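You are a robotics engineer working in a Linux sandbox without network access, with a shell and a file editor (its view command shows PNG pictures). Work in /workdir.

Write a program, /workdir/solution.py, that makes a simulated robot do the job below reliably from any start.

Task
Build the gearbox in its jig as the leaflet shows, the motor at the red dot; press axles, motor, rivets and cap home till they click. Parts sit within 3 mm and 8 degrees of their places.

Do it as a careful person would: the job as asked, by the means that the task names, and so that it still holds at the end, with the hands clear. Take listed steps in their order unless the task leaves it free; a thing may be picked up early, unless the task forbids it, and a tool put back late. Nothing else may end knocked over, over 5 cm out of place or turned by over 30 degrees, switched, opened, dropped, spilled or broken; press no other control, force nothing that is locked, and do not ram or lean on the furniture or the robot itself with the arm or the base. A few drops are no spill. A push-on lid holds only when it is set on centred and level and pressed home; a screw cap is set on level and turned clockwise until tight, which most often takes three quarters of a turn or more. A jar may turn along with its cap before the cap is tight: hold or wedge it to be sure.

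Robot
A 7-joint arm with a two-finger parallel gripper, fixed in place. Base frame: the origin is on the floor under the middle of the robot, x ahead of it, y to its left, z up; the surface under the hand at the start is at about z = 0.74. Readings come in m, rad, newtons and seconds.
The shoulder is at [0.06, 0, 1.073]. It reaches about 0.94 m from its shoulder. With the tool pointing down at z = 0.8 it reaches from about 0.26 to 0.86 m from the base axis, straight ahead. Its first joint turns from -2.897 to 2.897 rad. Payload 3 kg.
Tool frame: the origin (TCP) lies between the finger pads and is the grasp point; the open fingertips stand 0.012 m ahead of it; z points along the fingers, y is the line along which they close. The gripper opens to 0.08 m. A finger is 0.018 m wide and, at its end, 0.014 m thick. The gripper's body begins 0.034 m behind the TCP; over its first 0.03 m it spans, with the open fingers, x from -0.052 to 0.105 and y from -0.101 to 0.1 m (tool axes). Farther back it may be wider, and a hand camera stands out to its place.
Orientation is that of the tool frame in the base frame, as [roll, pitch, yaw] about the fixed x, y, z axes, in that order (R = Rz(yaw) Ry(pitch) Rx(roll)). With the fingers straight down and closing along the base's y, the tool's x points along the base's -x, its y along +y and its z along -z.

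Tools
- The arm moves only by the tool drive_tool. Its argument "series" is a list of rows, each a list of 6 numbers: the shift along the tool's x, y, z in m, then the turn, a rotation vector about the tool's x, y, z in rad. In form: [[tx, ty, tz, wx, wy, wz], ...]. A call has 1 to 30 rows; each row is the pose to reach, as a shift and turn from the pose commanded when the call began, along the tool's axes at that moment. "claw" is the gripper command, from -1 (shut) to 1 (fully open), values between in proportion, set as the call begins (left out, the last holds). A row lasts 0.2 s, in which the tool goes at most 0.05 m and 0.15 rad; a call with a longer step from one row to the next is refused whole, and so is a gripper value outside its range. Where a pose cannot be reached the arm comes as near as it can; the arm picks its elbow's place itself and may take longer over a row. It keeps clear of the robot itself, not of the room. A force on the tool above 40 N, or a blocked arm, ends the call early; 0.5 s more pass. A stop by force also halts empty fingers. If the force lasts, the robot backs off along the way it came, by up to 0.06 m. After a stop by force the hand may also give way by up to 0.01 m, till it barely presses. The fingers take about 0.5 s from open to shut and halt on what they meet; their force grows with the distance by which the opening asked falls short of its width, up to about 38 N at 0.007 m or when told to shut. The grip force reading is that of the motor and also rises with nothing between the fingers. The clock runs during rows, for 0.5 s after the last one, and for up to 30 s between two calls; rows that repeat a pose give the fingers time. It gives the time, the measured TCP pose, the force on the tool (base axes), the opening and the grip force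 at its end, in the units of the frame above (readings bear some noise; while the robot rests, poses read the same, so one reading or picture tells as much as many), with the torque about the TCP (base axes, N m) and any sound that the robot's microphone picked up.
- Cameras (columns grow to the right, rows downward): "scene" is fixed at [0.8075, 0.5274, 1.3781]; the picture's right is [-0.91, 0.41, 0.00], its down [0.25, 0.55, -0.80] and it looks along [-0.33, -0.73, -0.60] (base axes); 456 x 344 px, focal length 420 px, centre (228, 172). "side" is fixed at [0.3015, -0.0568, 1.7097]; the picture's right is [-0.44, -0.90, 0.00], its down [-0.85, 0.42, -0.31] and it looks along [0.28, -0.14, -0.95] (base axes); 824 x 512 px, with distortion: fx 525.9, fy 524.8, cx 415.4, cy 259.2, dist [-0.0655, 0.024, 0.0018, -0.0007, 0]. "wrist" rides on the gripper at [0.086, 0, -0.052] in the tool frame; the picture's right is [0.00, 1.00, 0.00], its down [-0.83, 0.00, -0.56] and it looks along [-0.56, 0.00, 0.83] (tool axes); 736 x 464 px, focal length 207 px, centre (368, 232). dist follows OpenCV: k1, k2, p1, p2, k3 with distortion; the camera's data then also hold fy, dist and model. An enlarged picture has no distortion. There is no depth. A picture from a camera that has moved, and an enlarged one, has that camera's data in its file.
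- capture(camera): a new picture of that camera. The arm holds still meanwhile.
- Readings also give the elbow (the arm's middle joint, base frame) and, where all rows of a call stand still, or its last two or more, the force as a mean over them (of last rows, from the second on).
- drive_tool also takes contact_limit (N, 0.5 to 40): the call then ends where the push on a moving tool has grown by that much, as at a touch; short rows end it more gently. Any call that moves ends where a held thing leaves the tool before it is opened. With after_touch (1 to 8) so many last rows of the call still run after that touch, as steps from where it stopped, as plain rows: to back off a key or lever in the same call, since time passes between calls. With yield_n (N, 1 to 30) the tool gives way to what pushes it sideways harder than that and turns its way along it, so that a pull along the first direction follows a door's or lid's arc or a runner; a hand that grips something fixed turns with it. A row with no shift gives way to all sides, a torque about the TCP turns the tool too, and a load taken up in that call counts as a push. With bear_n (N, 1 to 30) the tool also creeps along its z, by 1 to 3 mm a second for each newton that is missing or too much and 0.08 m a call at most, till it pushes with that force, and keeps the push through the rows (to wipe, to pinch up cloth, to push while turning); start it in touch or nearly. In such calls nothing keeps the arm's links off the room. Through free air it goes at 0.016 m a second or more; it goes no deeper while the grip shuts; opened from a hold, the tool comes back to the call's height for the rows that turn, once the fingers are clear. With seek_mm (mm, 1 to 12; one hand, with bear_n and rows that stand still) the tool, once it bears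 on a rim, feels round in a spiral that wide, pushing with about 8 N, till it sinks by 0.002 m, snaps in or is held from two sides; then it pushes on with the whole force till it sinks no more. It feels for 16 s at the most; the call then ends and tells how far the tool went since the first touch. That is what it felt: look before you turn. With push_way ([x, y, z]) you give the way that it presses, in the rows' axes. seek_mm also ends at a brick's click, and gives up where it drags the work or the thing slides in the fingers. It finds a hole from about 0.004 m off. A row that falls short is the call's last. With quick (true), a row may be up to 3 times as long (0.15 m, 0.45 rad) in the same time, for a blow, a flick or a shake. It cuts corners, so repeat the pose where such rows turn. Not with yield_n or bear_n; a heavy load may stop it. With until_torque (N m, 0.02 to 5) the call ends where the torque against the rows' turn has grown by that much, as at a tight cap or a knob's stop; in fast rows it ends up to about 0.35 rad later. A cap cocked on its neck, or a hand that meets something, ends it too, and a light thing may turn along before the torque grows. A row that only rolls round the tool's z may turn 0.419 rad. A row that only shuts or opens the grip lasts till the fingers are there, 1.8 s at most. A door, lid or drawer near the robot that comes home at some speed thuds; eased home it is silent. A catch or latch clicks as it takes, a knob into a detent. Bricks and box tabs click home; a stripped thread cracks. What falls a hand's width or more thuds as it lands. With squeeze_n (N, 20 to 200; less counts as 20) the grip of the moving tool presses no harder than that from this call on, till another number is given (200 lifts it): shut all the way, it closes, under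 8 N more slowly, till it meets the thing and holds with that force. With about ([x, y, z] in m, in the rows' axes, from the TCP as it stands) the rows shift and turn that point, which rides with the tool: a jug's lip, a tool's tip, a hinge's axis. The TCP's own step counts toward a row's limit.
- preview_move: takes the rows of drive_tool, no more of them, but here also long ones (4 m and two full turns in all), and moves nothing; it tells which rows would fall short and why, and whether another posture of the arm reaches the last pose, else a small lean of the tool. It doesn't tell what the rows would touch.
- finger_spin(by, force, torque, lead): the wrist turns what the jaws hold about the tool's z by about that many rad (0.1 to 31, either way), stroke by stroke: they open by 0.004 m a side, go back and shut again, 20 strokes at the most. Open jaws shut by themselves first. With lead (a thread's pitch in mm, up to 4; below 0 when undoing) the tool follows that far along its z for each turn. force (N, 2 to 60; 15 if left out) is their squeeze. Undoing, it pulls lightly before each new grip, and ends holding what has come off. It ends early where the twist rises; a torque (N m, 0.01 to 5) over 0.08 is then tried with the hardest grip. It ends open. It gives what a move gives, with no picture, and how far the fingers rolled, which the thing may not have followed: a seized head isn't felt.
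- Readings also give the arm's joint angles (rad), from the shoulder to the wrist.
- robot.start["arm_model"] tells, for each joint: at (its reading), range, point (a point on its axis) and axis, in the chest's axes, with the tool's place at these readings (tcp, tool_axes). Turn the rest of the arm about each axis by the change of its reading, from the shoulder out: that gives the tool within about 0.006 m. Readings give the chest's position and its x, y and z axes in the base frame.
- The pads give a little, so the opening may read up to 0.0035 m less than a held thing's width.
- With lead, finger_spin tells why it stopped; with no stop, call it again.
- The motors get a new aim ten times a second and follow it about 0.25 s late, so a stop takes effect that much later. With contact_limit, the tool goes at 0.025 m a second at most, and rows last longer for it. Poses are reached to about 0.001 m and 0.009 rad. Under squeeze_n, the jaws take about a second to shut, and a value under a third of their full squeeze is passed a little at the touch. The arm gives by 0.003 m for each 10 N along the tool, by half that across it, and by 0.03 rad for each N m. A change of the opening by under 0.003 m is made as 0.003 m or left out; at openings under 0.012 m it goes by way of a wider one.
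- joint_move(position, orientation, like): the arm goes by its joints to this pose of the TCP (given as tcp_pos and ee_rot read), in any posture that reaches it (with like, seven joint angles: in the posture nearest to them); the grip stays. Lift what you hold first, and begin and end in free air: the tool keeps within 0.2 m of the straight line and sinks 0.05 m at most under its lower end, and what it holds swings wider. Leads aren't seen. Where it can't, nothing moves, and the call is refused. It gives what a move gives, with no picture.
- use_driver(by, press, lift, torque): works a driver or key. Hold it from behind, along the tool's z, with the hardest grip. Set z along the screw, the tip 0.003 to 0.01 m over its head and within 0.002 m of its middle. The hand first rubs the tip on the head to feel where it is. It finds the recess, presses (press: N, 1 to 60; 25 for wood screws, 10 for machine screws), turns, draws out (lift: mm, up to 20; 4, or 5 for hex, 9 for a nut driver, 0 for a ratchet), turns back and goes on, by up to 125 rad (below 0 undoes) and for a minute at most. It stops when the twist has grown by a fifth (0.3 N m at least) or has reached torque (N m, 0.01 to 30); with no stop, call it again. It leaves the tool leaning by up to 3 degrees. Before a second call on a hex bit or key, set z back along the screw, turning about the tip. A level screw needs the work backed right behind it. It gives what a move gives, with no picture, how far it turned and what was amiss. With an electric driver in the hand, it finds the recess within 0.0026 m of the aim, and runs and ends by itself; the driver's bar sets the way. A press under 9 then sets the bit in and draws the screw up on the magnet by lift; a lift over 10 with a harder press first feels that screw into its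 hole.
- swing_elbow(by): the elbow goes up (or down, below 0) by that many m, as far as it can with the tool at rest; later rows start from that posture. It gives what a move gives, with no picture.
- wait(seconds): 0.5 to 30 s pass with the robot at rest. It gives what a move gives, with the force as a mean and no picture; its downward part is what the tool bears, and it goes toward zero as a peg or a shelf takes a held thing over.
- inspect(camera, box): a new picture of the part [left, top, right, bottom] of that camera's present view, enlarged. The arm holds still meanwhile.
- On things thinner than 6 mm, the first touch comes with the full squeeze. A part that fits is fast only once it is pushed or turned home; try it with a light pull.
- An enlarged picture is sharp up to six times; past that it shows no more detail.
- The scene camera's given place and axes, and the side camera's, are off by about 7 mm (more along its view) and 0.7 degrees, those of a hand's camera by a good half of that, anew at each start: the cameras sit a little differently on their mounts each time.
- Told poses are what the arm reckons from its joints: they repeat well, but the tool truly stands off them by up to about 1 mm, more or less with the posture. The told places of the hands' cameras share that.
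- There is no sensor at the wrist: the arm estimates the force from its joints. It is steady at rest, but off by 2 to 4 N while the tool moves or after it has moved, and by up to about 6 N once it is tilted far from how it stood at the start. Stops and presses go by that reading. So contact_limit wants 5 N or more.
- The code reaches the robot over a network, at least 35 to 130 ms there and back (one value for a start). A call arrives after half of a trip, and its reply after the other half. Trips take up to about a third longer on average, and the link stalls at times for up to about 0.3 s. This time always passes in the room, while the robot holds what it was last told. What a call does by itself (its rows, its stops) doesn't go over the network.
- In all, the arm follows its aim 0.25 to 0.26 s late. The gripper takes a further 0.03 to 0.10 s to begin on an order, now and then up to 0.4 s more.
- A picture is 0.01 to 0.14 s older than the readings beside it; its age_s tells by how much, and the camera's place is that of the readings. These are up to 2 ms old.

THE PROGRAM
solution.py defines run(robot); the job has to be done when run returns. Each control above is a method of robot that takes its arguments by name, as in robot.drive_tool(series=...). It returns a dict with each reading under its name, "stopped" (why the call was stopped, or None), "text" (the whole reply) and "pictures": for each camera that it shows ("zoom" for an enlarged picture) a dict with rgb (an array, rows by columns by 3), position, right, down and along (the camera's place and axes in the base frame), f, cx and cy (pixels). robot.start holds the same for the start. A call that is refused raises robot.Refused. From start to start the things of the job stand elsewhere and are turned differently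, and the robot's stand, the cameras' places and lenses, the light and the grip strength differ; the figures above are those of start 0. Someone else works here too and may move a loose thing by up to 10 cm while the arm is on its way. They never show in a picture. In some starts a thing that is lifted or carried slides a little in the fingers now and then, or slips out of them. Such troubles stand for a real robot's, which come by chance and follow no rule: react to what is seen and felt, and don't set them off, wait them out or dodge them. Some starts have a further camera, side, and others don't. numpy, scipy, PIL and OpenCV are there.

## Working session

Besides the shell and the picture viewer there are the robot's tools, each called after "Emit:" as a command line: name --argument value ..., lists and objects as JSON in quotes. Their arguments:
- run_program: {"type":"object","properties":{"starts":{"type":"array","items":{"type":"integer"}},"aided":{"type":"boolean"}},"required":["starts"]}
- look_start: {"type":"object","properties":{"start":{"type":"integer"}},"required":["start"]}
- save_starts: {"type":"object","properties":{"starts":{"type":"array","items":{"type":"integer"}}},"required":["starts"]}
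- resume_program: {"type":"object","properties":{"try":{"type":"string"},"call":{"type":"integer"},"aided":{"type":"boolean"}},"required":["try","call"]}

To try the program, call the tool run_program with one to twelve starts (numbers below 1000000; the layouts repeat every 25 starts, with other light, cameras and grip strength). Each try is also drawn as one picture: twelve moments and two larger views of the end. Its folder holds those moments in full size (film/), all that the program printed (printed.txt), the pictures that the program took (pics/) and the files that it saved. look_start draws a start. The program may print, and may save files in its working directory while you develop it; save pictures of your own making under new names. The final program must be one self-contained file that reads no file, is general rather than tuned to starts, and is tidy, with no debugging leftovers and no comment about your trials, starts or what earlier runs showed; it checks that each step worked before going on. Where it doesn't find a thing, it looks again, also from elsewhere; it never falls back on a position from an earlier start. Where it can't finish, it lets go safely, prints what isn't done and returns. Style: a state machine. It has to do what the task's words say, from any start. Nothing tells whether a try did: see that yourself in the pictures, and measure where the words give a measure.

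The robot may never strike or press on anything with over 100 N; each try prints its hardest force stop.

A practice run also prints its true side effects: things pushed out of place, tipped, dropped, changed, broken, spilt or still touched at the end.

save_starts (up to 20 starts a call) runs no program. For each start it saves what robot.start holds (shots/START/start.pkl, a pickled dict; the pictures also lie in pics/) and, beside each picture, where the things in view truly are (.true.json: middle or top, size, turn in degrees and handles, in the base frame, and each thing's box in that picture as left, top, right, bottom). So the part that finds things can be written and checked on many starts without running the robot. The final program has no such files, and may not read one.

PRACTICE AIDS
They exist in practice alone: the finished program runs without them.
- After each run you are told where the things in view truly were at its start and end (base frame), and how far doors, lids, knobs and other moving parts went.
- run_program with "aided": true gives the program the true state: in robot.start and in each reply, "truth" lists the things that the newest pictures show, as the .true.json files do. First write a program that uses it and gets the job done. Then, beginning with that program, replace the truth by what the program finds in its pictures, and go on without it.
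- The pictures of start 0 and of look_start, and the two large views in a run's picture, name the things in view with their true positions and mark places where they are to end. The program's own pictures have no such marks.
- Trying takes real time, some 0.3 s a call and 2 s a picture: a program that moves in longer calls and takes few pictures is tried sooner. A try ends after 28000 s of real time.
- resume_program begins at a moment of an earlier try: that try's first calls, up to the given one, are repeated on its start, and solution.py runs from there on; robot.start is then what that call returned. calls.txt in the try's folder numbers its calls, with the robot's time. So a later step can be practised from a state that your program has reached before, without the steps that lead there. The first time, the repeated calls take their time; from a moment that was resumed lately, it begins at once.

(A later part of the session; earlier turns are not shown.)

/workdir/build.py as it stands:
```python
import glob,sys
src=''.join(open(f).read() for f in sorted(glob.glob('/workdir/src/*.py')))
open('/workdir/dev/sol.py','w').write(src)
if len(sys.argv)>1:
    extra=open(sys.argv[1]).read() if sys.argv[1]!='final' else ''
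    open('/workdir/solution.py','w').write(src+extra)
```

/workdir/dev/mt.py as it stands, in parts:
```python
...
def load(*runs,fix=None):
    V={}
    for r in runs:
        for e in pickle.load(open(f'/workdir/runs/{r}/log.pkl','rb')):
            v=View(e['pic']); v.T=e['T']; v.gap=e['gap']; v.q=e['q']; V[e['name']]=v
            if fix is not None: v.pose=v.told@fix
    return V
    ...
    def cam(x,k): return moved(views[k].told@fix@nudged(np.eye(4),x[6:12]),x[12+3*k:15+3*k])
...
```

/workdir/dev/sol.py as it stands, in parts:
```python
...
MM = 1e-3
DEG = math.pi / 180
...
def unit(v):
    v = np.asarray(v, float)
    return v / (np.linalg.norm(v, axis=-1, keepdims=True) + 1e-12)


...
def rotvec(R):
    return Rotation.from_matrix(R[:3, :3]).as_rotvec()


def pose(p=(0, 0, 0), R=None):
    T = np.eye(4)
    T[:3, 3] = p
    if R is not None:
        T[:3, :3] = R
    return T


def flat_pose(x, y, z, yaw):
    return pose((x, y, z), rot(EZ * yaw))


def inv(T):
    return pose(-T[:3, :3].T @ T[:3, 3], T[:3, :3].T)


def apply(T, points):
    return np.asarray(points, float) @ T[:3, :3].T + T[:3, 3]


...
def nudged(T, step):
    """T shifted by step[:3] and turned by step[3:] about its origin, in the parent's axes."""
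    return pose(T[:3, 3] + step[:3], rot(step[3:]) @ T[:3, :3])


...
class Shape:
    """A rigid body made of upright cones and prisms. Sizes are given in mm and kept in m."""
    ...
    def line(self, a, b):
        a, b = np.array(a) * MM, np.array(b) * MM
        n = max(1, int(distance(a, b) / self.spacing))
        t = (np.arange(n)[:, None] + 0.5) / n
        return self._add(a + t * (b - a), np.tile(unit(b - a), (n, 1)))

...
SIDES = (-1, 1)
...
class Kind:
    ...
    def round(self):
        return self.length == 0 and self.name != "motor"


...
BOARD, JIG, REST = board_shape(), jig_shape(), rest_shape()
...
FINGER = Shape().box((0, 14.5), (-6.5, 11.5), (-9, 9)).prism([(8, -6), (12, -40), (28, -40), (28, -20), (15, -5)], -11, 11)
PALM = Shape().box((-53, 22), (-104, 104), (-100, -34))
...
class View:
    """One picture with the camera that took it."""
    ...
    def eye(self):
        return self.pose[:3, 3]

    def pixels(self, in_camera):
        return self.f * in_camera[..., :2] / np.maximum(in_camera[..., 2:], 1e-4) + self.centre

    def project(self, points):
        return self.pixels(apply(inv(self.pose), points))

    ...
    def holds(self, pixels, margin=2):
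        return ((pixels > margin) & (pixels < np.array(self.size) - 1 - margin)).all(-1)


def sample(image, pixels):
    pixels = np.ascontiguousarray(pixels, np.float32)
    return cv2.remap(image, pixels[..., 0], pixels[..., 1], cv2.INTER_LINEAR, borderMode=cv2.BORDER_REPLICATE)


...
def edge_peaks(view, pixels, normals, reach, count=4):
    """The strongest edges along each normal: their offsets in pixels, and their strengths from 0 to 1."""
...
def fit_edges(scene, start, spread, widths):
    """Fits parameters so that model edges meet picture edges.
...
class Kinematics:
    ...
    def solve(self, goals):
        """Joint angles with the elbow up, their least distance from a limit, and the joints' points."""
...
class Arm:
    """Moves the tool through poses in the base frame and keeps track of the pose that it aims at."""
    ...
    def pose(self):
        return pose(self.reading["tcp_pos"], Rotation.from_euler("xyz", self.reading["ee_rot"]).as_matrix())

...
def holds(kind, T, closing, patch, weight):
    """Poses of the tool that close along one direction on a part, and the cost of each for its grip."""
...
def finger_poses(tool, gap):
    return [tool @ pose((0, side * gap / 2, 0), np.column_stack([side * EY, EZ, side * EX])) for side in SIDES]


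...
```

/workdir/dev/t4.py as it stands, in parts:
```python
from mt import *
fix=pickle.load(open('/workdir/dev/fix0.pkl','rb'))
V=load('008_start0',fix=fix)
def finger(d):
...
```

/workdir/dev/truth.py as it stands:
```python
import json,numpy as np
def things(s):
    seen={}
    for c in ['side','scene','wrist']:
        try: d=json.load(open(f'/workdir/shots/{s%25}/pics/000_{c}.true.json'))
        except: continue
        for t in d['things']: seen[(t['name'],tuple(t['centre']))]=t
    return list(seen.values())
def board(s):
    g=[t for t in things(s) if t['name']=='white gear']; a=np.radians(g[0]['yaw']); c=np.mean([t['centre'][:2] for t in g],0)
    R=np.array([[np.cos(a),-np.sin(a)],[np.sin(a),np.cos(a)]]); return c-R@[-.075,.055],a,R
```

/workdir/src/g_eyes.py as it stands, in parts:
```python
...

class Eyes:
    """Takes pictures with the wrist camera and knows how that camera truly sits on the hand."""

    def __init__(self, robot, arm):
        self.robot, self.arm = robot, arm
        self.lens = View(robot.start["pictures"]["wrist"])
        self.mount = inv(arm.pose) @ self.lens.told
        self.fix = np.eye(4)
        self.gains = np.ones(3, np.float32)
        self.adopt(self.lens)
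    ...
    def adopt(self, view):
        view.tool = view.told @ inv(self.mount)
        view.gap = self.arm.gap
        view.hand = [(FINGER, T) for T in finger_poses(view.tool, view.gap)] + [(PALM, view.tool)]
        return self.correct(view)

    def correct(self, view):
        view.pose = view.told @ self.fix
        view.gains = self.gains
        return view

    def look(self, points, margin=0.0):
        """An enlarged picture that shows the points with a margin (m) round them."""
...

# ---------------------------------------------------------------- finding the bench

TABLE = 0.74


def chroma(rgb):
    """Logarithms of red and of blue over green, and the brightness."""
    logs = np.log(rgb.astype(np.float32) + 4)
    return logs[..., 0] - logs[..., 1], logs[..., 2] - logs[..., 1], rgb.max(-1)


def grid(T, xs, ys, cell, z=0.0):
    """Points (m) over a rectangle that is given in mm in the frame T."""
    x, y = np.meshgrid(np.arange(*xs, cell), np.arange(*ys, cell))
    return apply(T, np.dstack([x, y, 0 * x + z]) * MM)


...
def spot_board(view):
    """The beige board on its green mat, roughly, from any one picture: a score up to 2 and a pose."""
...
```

View /workdir/m.png

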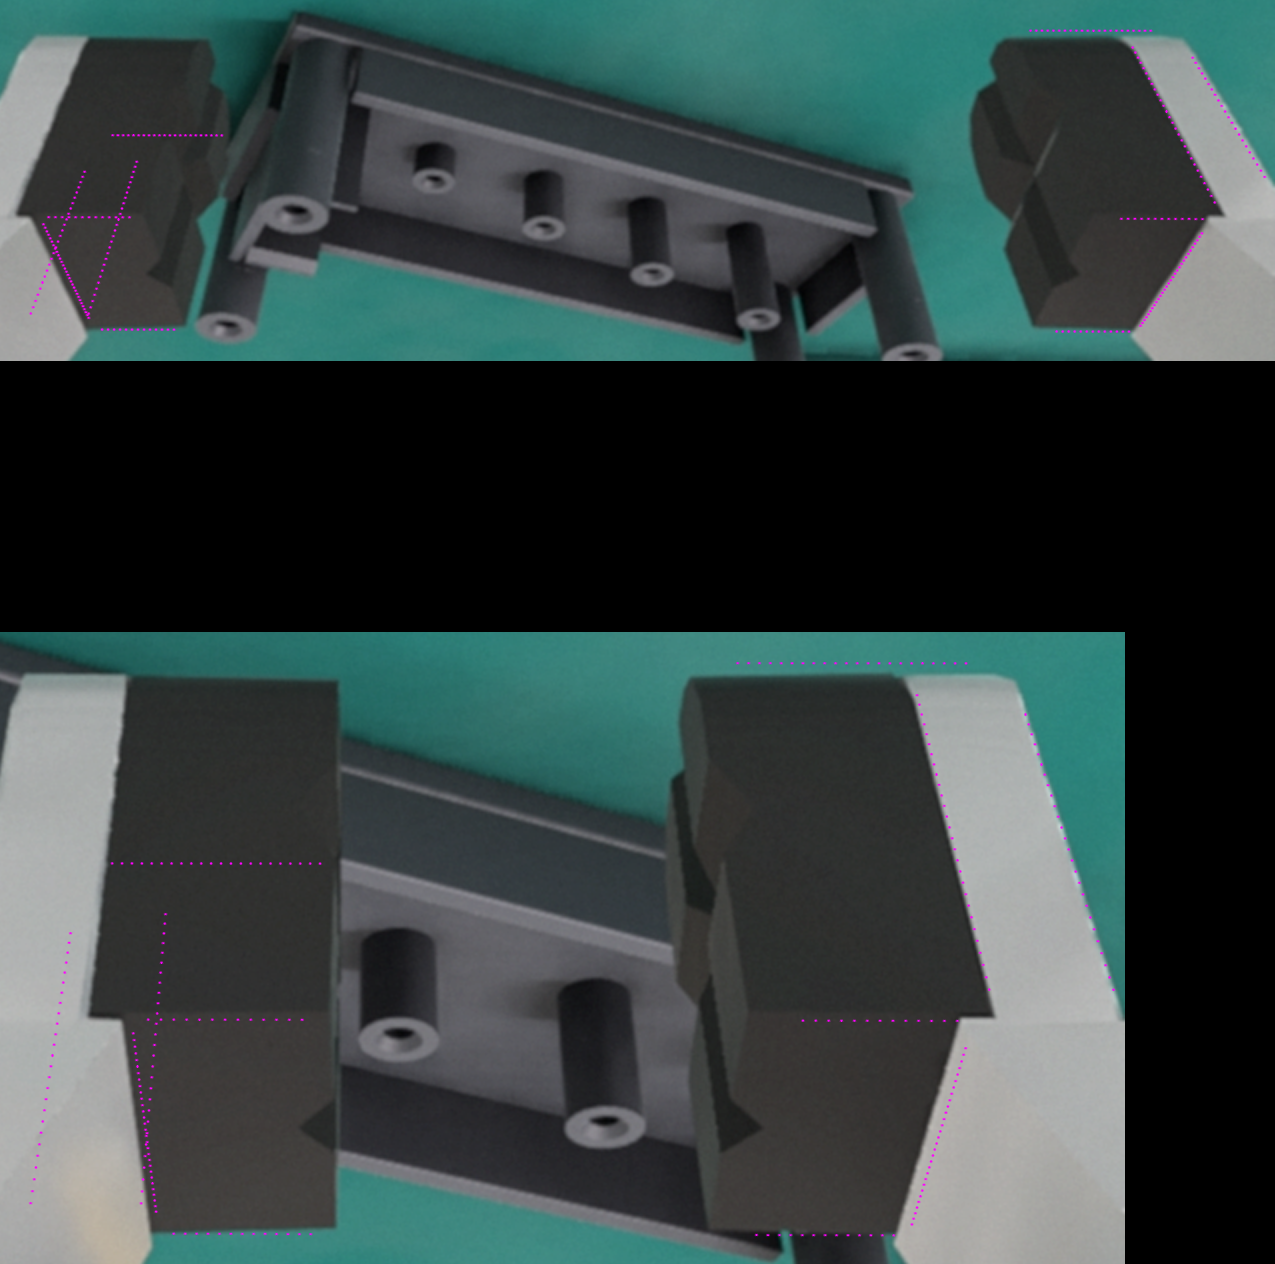

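```bash
cd /workdir/dev && cat > t8.py <<'E'
from mt import *
from truth import *
import time
def finger_lines(d,gap):
    s=Shape(0.5)
    for side in SIDES:
        def L(a,b): s.line((a[0],side*(a[1]+gap*500),a[2]),(b[0],side*(b[1]+gap*500),b[2]))
        w=d['w']
        L((8,1.5,d['tz']),(8,12.5,d['tz']))
        L((w,d['b0'],-5),(w,d['b1'],8))
        L((w,d['o0'],-5),(w,d['o1'],7))
        L((w,2,d['r']),(w,8,d['r']))
        L((-w,1.5,d['r']),(-w,7.5,d['r']))
        L((7,d['c0'],d['r']),(-7,d['c1'],d['r']))
    return s
D=dict(tz=10.3,b0=9.3,b1=9.4,o0=14.2,o1=14,w=8.75,r=-6,c0=8.2,c1=8.2)
def get(s,run):
    V=load(f'{run}_start{s}'); c,a,R=board(s)
    for v in V.values(): v.hand=[(FINGER,T) for T in finger_poses(v.T,v.gap)]+[(PALM,v.T)]
    return V,flat_pose(*c,.74,a)
def fingerfit(vs,fix,D,free,spread):
    n=6+len(free); x=np.zeros(n); sp=np.r_[spread,[2.]*len(free)]
    dd=lambda x:{**D,**{f:D[f]+x[6+i] for i,f in enumerate(free)}}
    for w in (1,.6,.4,.3,.2,.15,.1):
        G=[]
        for v in vs:
            v.hand=[]; cam=lambda x: v.told@fix@nudged(np.eye(4),x[:6])
            pr=lambda x: v.pixels(apply(inv(cam(x))@v.T,finger_lines(dd(x),v.gap).points))
            S=finger_lines(dd(x),v.gap); px=pr(x); al=unit(v.pixels(apply(inv(cam(x))@v.T,S.points+1e-4*S.tangents))-px); nr=al[:,::-1]*(1,-1)
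            J=np.column_stack([((pr(x+1e-7*e)-px)*nr).sum(1)/1e-7 if len(pr(x+1e-7*e))==len(px) else 0*px[:,0] for e in np.eye(n)])
            sg=max(1,w*v.f/100); G.append((J,*edge_peaks(v,px,nr,2.5*sg),np.full(len(px),sg)))
        J,pk,st,sg=(np.concatenate(g) for g in zip(*G)); step=np.zeros(n)
        for _ in range(5):
            lk=st*np.exp(-.5*((pk-(J@step)[:,None])/sg[:,None])**2); W=lk/(lk.sum(1,keepdims=True)+.25)
            A=J.T@(J*(W.sum(1)/sg**2)[:,None])+np.diag(sp**-2.); step=np.linalg.solve(A,J.T@((W*pk).sum(1)/sg**2)-x/sp**2)
        x=x+step
    print('met %.2f'%lk.max(1).mean(),x[:3]*1000,x[3:6]/DEG,{k:round(v,2) for k,v in dd(x).items()})
    return fix@nudged(np.eye(4),x[:6]),dd(x)
if __name__=='__main__':
    V,B=get(100,'014'); f100=pickle.load(open('fix100.pkl','rb')); f0=pickle.load(open('fix0.pkl','rb'))
    W=load('008_start0')
    free=['tz','b0','b1','o0','o1','r','c0','c1']
    for vs,fx in(([V['f70'],V['f16']],f100),([W['fing80'],W['fing60'],W['fing20']],f0)):
        f,d=fingerfit(vs,fx,D,free,[2e-3,1e-7,2e-3,1e-5,1e-5,1e-5])
        f,d=fingerfit(vs,fx,D,free+['w'],[2e-3,1e-7,1e-7,1e-5,1e-5,1e-5])
E
python t8.py
```

```text
met 0.76 [0.545 0.    1.766] [0. 0. 0.] {'tz': np.float64(11.03), 'b0': np.float64(9.48), 'b1': np.float64(9.48), 'o0': np.float64(14.4), 'o1': np.float64(14.31), 'w': 8.75, 'r': np.float64(-4.86), 'c0': np.float64(8.25), 'c1': np.float64(8.24)}
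met 0.63 [0.524 0.    0.   ] [-0.  0.  0.] {'tz': np.float64(10.3), 'b0': np.float64(9.71), 'b1': np.float64(9.67), 'o0': np.float64(14.63), 'o1': np.float64(14.57), 'w': np.float64(9.03), 'r': np.float64(-5.83), 'c0': np.float64(8.56), 'c1': np.float64(8.57)}
met 0.76 [0.674 0.    0.616] [-0.  0.  0.] {'tz': np.float64(10.36), 'b0': np.float64(9.21), 'b1': np.float64(9.25), 'o0': np.float64(14.11), 'o1': np.float64(14.0), 'w': 8.75, 'r': np.float64(-5.32), 'c0': np.float64(8.07), 'c1': np.float64(8.04)}
met 0.73 [0.67 0.   0.  ] [-0.  0.  0.] {'tz': np.float64(10.11), 'b0': np.float64(9.32), 'b1': np.float64(9.36), 'o0': np.float64(14.23), 'o1': np.float64(14.15), 'w': np.float64(8.78), 'r': np.float64(-5.67), 'c0': np.float64(8.16), 'c1': np.float64(8.13)}
```

```bash
cd /workdir/dev && cat > t9.py <<'E'
from t8 import *
np.set_printoptions(legacy='1.25')
D=dict(tz=10.4,b0=9.3,b1=9.3,o0=14.2,o1=14.1,w=8.75,r=-5.5,c0=8.1,c1=8.1)
free=['tz','b0','b1','o0','o1','r','c0','c1']
for s in(100,101,102,110):
    V,B=get(s,'014'); vs=[V['f70'],V['f16']]; print(s,[v.gap for v in vs])
    for v in vs: v.hand=[]
    t=time.time(); best=[]
    S=[finger_lines(D,v.gap) for v in vs]
    def scene(x,k=slice(None)): return [(v,S_,v.T,(),v.told@nudged(np.eye(4),x)) for v,S_ in list(zip(vs,S))[k]]
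    sp=np.r_[[5e-3]*3,[1e-7]*3]
    for a,b in itertools.product((-8,-4,0,4,8),repeat=2):
        best.append(fit_edges(lambda x:scene(x,slice(1,2)),np.array([a,b,0,0,0,0])*MM,sp,(2,1.2,.7,.4)))
    best.sort(key=lambda b:-b[1]); print([(round(m,2),(x[:3]*1000).round(1).tolist()) for x,m in best[:25:3]])
    x,m=fit_edges(scene,best[0][0],np.r_[[5e-3]*3,[7e-3]*3],(1.5,1,.6,.4,.25,.15)); print('  ',round(m,2),x[:3]*1000,x[3:]/DEG,time.time()-t)
    fingerfit(vs,nudged(np.eye(4),x),D,free,[2e-3,1e-7,2e-3,1e-5,1e-5,1e-5])
E
python t9.py
```

```text
100 [0.07, 0.016]
[(0.96, [-5.7, -2.2, 5.2]), (0.96, [-5.7, -2.2, 5.2]), (0.46, [4.9, -5.7, -3.9]), (0.4, [7.5, -8.2, -7.4]), (0.38, [5.5, -6.9, -6.3]), (0.36, [3.1, 2.2, -3.9]), (0.28, [3.0, 5.5, -4.4]), (0.26, [-5.0, 9.8, 9.9]), (0.25, [-3.6, 6.7, 3.5])]
   0.8 [-5.451 -1.789  4.586] [ 0.399 -0.189  0.069] 0.3170437812805176
met 0.78 [-0.033 -0.    -0.622] [0. 0. 0.] {'tz': 10.09, 'b0': 9.47, 'b1': 9.49, 'o0': 14.39, 'o1': 14.32, 'w': 8.75, 'r': -5.8, 'c0': 8.27, 'c1': 8.23}
101 [0.07, 0.0156]
[(0.95, [2.3, 1.4, -0.1]), (0.95, [2.3, 1.4, -0.1]), (0.49, [2.3, -0.8, 3.0]), (0.42, [10.7, 6.3, -3.4]), (0.4, [3.7, 7.6, 2.0]), (0.38, [-6.1, -1.9, -7.2]), (0.35, [3.3, -8.8, -1.5]), (0.33, [-5.3, 4.7, -9.1]), (0.3, [-7.7, -7.9, -0.1])]
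   0.86 [ 2.213  1.861 -0.13 ] [ 0.213  0.008 -0.033] 0.31899094581604004
met 0.85 [ 0.001 -0.    -0.073] [-0.  0.  0.] {'tz': 10.28, 'b0': 9.36, 'b1': 9.37, 'o0': 14.25, 'o1': 14.19, 'w': 8.75, 'r': -5.48, 'c0': 8.12, 'c1': 8.1}
102 [0.07, 0.0161]
[(0.98, [1.0, 0.9, 11.9]), (0.53, [3.7, -3.3, 2.3]), (0.46, [1.0, 6.1, 3.8]), (0.44, [9.4, -4.3, -0.0]), (0.42, [-6.9, -3.8, 0.6]), (0.4, [-6.9, -4.4, 1.5]), (0.39, [8.6, -2.3, -10.3]), (0.33, [-7.7, 4.8, 0.7]), (0.3, [0.4, 8.5, 2.4])]
   0.87 [ 0.903  1.802 11.545] [ 0.623  0.003 -0.108] 0.3233835697174072
met 0.83 [-0.004 -0.    -0.133] [-0.  0.  0.] {'tz': 10.3, 'b0': 9.35, 'b1': 9.4, 'o0': 14.26, 'o1': 14.12, 'w': 8.75, 'r': -5.52, 'c0': 8.18, 'c1': 8.15}
110 [0.07, 0.0158]
[(0.97, [1.0, -3.4, 1.3]), (0.97, [1.0, -3.4, 1.3]), (0.48, [1.0, 2.0, -6.8]), (0.46, [-4.3, -14.4, -24.5]), (0.43, [0.8, 2.7, -5.7]), (0.41, [-7.6, -12.5, -9.5]), (0.36, [9.5, 2.5, -5.9]), (0.29, [-7.4, 2.9, -3.7]), (0.27, [-5.8, 0.3, -11.6])]
   0.89 [ 0.78  -2.679  1.291] [ 0.359  0.163 -0.002] 0.3148949146270752
met 0.87 [0.001 0.    0.054] [0. 0. 0.] {'tz': 10.37, 'b0': 9.3, 'b1': 9.33, 'o0': 14.19, 'o1': 14.14, 'w': 8.75, 'r': -5.42, 'c0': 8.11, 'c1': 8.08}
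```

```bash
cd /workdir && python - <<'E'
s=open('src/g_eyes.py').read()
s=s.replace('''class Eyes:
''','''def finger_edges(gap):
    """The edges of the fingertips that show best, in the tool's frame."""
    shape = Shape(0.5)
    for side, ends in itertools.product(SIDES, (
            ((8, 1.5, 10.3), (8, 12.5, 10.3)), ((8.75, 9.35, -5), (8.75, 9.35, 8)), ((8.75, 14.2, -5), (8.75, 14.15, 7)),
            ((8.75, 2, -5.5), (8.75, 8, -5.5)), ((-8.75, 1.5, -5.5), (-8.75, 7.5, -5.5)), ((7, 8.1, -5.5), (-7, 8.1, -5.5)))):
        shape.line(*((x, side * (y + gap / 2 / MM), z) for x, y, z in ends))
    return shape


class Eyes:
''')
s=s.replace('''

# ---------------------------------------------------------------- finding the bench
''','''
    def look_at_fingers(self):
        view = self.look(np.vstack([apply(T, FINGER.blocks[0]) for T in finger_poses(self.arm.pose, self.arm.gap)]), 0.012)
        view.hand = []
        return view

    def fit_place(self, views):
        """Finds the camera's place on the hand from the fingers in a narrow and a wide opening."""
        shapes = [finger_edges(view.gap) for view in views]

        def scene(x, count=len(views)):
            return [(v, s, v.tool, (), v.told @ pose(x, self.fix[:3, :3])) for v, s in zip(views[:count], shapes)]

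        best = (self.fix[:3, 3], 0.0)
        for shift in sorted(itertools.product(range(-12, 13, 3), range(-12, 13, 3), (0, -8, 8)), key=np.linalg.norm):
            fit = fit_edges(lambda x: scene(x, 1), self.fix[:3, 3] + np.array(shift) * MM, [5 * MM] * 3, (2, 1.2, 0.7, 0.4))
            best = max(best, fit, key=lambda found: found[1])
            if best[1] > 0.8:
                break
        self.fix[:3, 3], met = fit_edges(scene, best[0], [5 * MM] * 3, (1.5, 1, 0.6, 0.4, 0.25, 0.15))
        return met

    def fit_turn(self, views, solids, widths):
        """Finds the camera's turn on the hand from flat-lying solids in several views; gives their poses."""
        def poses(x):
            return [nudged(T, np.r_[x[3 + 4 * i:6 + 4 * i], 0, 0, x[6 + 4 * i]]) for i, (_, T) in enumerate(solids)]

        def scene(x):
            fix = nudged(self.fix, np.r_[0, 0, 0, x[:3]])
            return [(v, shape, T, (), v.told @ fix) for v in views for (shape, _), T in zip(solids, poses(x))]

        spread = np.r_[[0.5 * DEG] * 3, [8 * MM, 8 * MM, 4 * MM, 3 * DEG] * len(solids)]
        x, met = fit_edges(scene, np.zeros(len(spread)), spread, widths)
        self.fix = nudged(self.fix, np.r_[0, 0, 0, x[:3]])
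        for view in views:
            self.correct(view)
        return poses(x), met


# ---------------------------------------------------------------- finding the bench
''')
open('src/g_eyes.py','w').write(s)
E
python build.py; cd dev && cat > off.py <<'E'
"offline stand-ins"
from mt import *
import truth,time,glob
class FakeRobot:
    def __init__(s,start): s.start=start
def setup(s):
    d=sorted(glob.glob(f'/workdir/runs/*_start{s}/start.pkl'))[-1][:-10]
    robot=FakeRobot(pickle.load(open(d+'/start.pkl','rb'))); arm=Arm(robot); eyes=Eyes(robot,arm); V={}
    for e in pickle.load(open(d+'/log.pkl','rb')):
        arm.reading={**arm.reading,'finger_gap':e['gap']}; V[e['name']]=eyes.adopt(View(e['pic']))
        if e['name'][0]=='f': V[e['name']].hand=[]
    arm.reading=robot.start
    return robot,arm,eyes,V
E
cat > t10.py <<'E'
from off import *
S={}
for s in(100,101,102,110):
    robot,arm,eyes,V=setup(s); t=time.time(); sv=[V[f's{i}'] for i in range(9)]; fv=[V['f16'],V['f70']]
    m=eyes.fit_place(fv)
    sc,B=spot_board(View(robot.start['pictures']['scene']))
    (B,),m2=eyes.fit_turn(sv,[(BOARD,B)],(12,8,5,3,2,1,.6,.4))
    m3=eyes.fit_place(fv); (B,),m4=eyes.fit_turn(sv,[(BOARD,B)],(1,.6,.4,.3))
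    c,a,_=truth.board(s)
    print(s,np.round([m,m2,m3,m4],2),eyes.fix[:3,3]*1000,rotvec(eyes.fix)/DEG,(B[:3,3]-np.r_[c,.74])*1000,round(time.time()-t,1))
    P=grid(B,(-140,140),(-40,30),4,6); col=np.median(np.vstack([sample(v.rgb,v.project(P))[v.holds(v.project(P))] for v in sv]),0); g=np.array([160,144,113])/col; print(col)
    for th in truth.things(s):
        for v in sv:
            px=v.project(np.array(th['centre'])+grid(np.eye(4),(-3,3.1),(-3,3.1),1)); ok=v.holds(px)
            if ok.all(): S.setdefault(th['name'],[]).append(sample(v.rgb,px).reshape(-1,3)*g)
    for n,P in(('mat',grid(B,(-330,230),(-340,-130),9,0)),('board',P),('jig',grid(B,(-330,-230),(-100,-60),3,8))):
        for v in sv: px=v.project(P); S.setdefault(n,[]).append(sample(v.rgb,px)[v.holds(px)]*g)
for n,l in S.items():
    r,b,v=chroma(np.vstack(l)); print('%22s'%n,*(np.percentile(a,(10,30,50,70,90)).round(2) for a in(r,b,v)))
E
python t10.py
```

```text
100 [0.79 0.63 0.8  0.63] [-5.535 -2.031  4.68 ] [ 0.222 -0.186 -0.03 ] [ 0.225 -0.166 -0.389] 1.2
[158. 139. 115.]
101 [0.88 0.33 0.57 0.4 ] [ 0.202  2.719 -0.813] [ 1.482  0.348 -0.035] [-23.705  16.782  -3.789] 1.2
[163. 155. 127.]
102 [0.83 0.75 0.86 0.75] [ 0.98   1.394 11.709] [ 0.331 -0.008 -0.027] [ 0.508 -0.349 -0.319] 1.2
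[157. 138. 105.]
110 [0.87 0.74 0.86 0.74] [ 0.804 -3.21   1.511] [0.021 0.2   0.104] [ 0.014  1.493 -0.148] 1.1
[165. 148. 117.]
        grey gear case [-0.03 -0.02 -0.01  0.    0.02] [-0.02 -0.    0.01  0.01  0.03] [32.05 46.27 56.99 61.9  80.71]
            white gear [0.03 0.04 0.04 0.05 0.07] [-0.16 -0.13 -0.12 -0.11 -0.1 ] [ 85.46 120.19 144.81 161.01 198.14]
    orange output gear [0.62 0.7  0.73 0.76 0.79] [-1.72 -1.42 -1.23 -1.05 -0.76] [ 86.3  110.38 123.23 140.61 159.52]
       long red sleeve [0.82 1.07 1.23 1.35 1.53] [-0.27 -0.2  -0.14 -0.1  -0.05] [ 54.3   62.82  76.61 102.28 140.37]
  middle yellow sleeve [0.12 0.17 0.19 0.22 0.24] [-2.18 -1.61 -1.33 -1.03 -0.44] [ 65.22  96.2  119.38 151.24 191.41]
     short blue sleeve [-1.38 -0.8  -0.55 -0.46 -0.34] [0.47 0.54 0.59 0.66 0.77] [ 49.26  69.54  85.49 109.77 151.63]
        blue top plate [-0.28 -0.27 -0.26 -0.26 -0.25] [0.09 0.1  0.1  0.11 0.12] [117.91 135.21 144.14 149.7  160.17]
     black feed roller [-0.07  0.01  0.02  0.04  0.08] [-0.12 -0.07 -0.05 -0.03 -0.01] [ 4.3  17.61 29.45 35.3  41.52]
           small motor [-0.01  0.    0.01  0.02  0.03] [-0.12 -0.09 -0.08 -0.07 -0.05] [100.22 111.43 132.6  146.26 177.22]
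      black push rivet [-0.63 -0.1  -0.    0.03  0.08] [-0.17 -0.09 -0.06 -0.04 -0.01] [19.46 28.8  35.34 43.54 67.82]
       green shaft cap [-0.99 -0.94 -0.91 -0.86 -0.73] [-0.74 -0.72 -0.7  -0.66 -0.55] [ 78.04  86.48 105.67 113.64 119.91]
                   mat [-1.03 -0.91 -0.83 -0.74 -0.2 ] [-0.12 -0.11 -0.1  -0.09 -0.01] [53.22 68.11 77.11 83.91 92.43]
                 board [0.08 0.09 0.1  0.1  0.12] [-0.27 -0.25 -0.24 -0.23 -0.22] [ 99.14 130.45 160.   167.85 176.31]
                   jig [0.   0.01 0.02 0.02 0.03] [-0.07 -0.06 -0.05 -0.04 -0.03] [109.04 132.52 140.61 151.27 192.61]
            plate rest [-0.3  -0.26 -0.25 -0.24 -0.22] [0.09 0.1  0.1  0.11 0.13] [ 85.24 119.23 141.47 145.03 146.81]
```

```bash
cd /workdir && ls && wc -l src/*.py dev/*.py
```

```text
build.py
dev
m.png
m2.png
mont.py
pics
runs
shots
solution.py
src
start0
summ.py
    93 src/a_head.py
   117 src/b_shape.py
   115 src/c_models.py
   130 src/d_view.py
   168 src/e_arm.py
   219 src/f_plan.py
   147 src/g_eyes.py
    51 dev/dl.py
    21 dev/e1.py
    34 dev/e2.py
    71 dev/mt.py
    13 dev/off.py
   989 dev/sol.py
    19 dev/t10.py
     8 dev/t2.py
     6 dev/t3.py
    17 dev/t4.py
    13 dev/t5.py
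     8 dev/t6.py
     3 dev/t7.py
    45 dev/t8.py
    16 dev/t9.py
    11 dev/t_ik.py
    27 dev/t_motor.py
    11 dev/truth.py
    31 dev/x1.py
  2383 total
```

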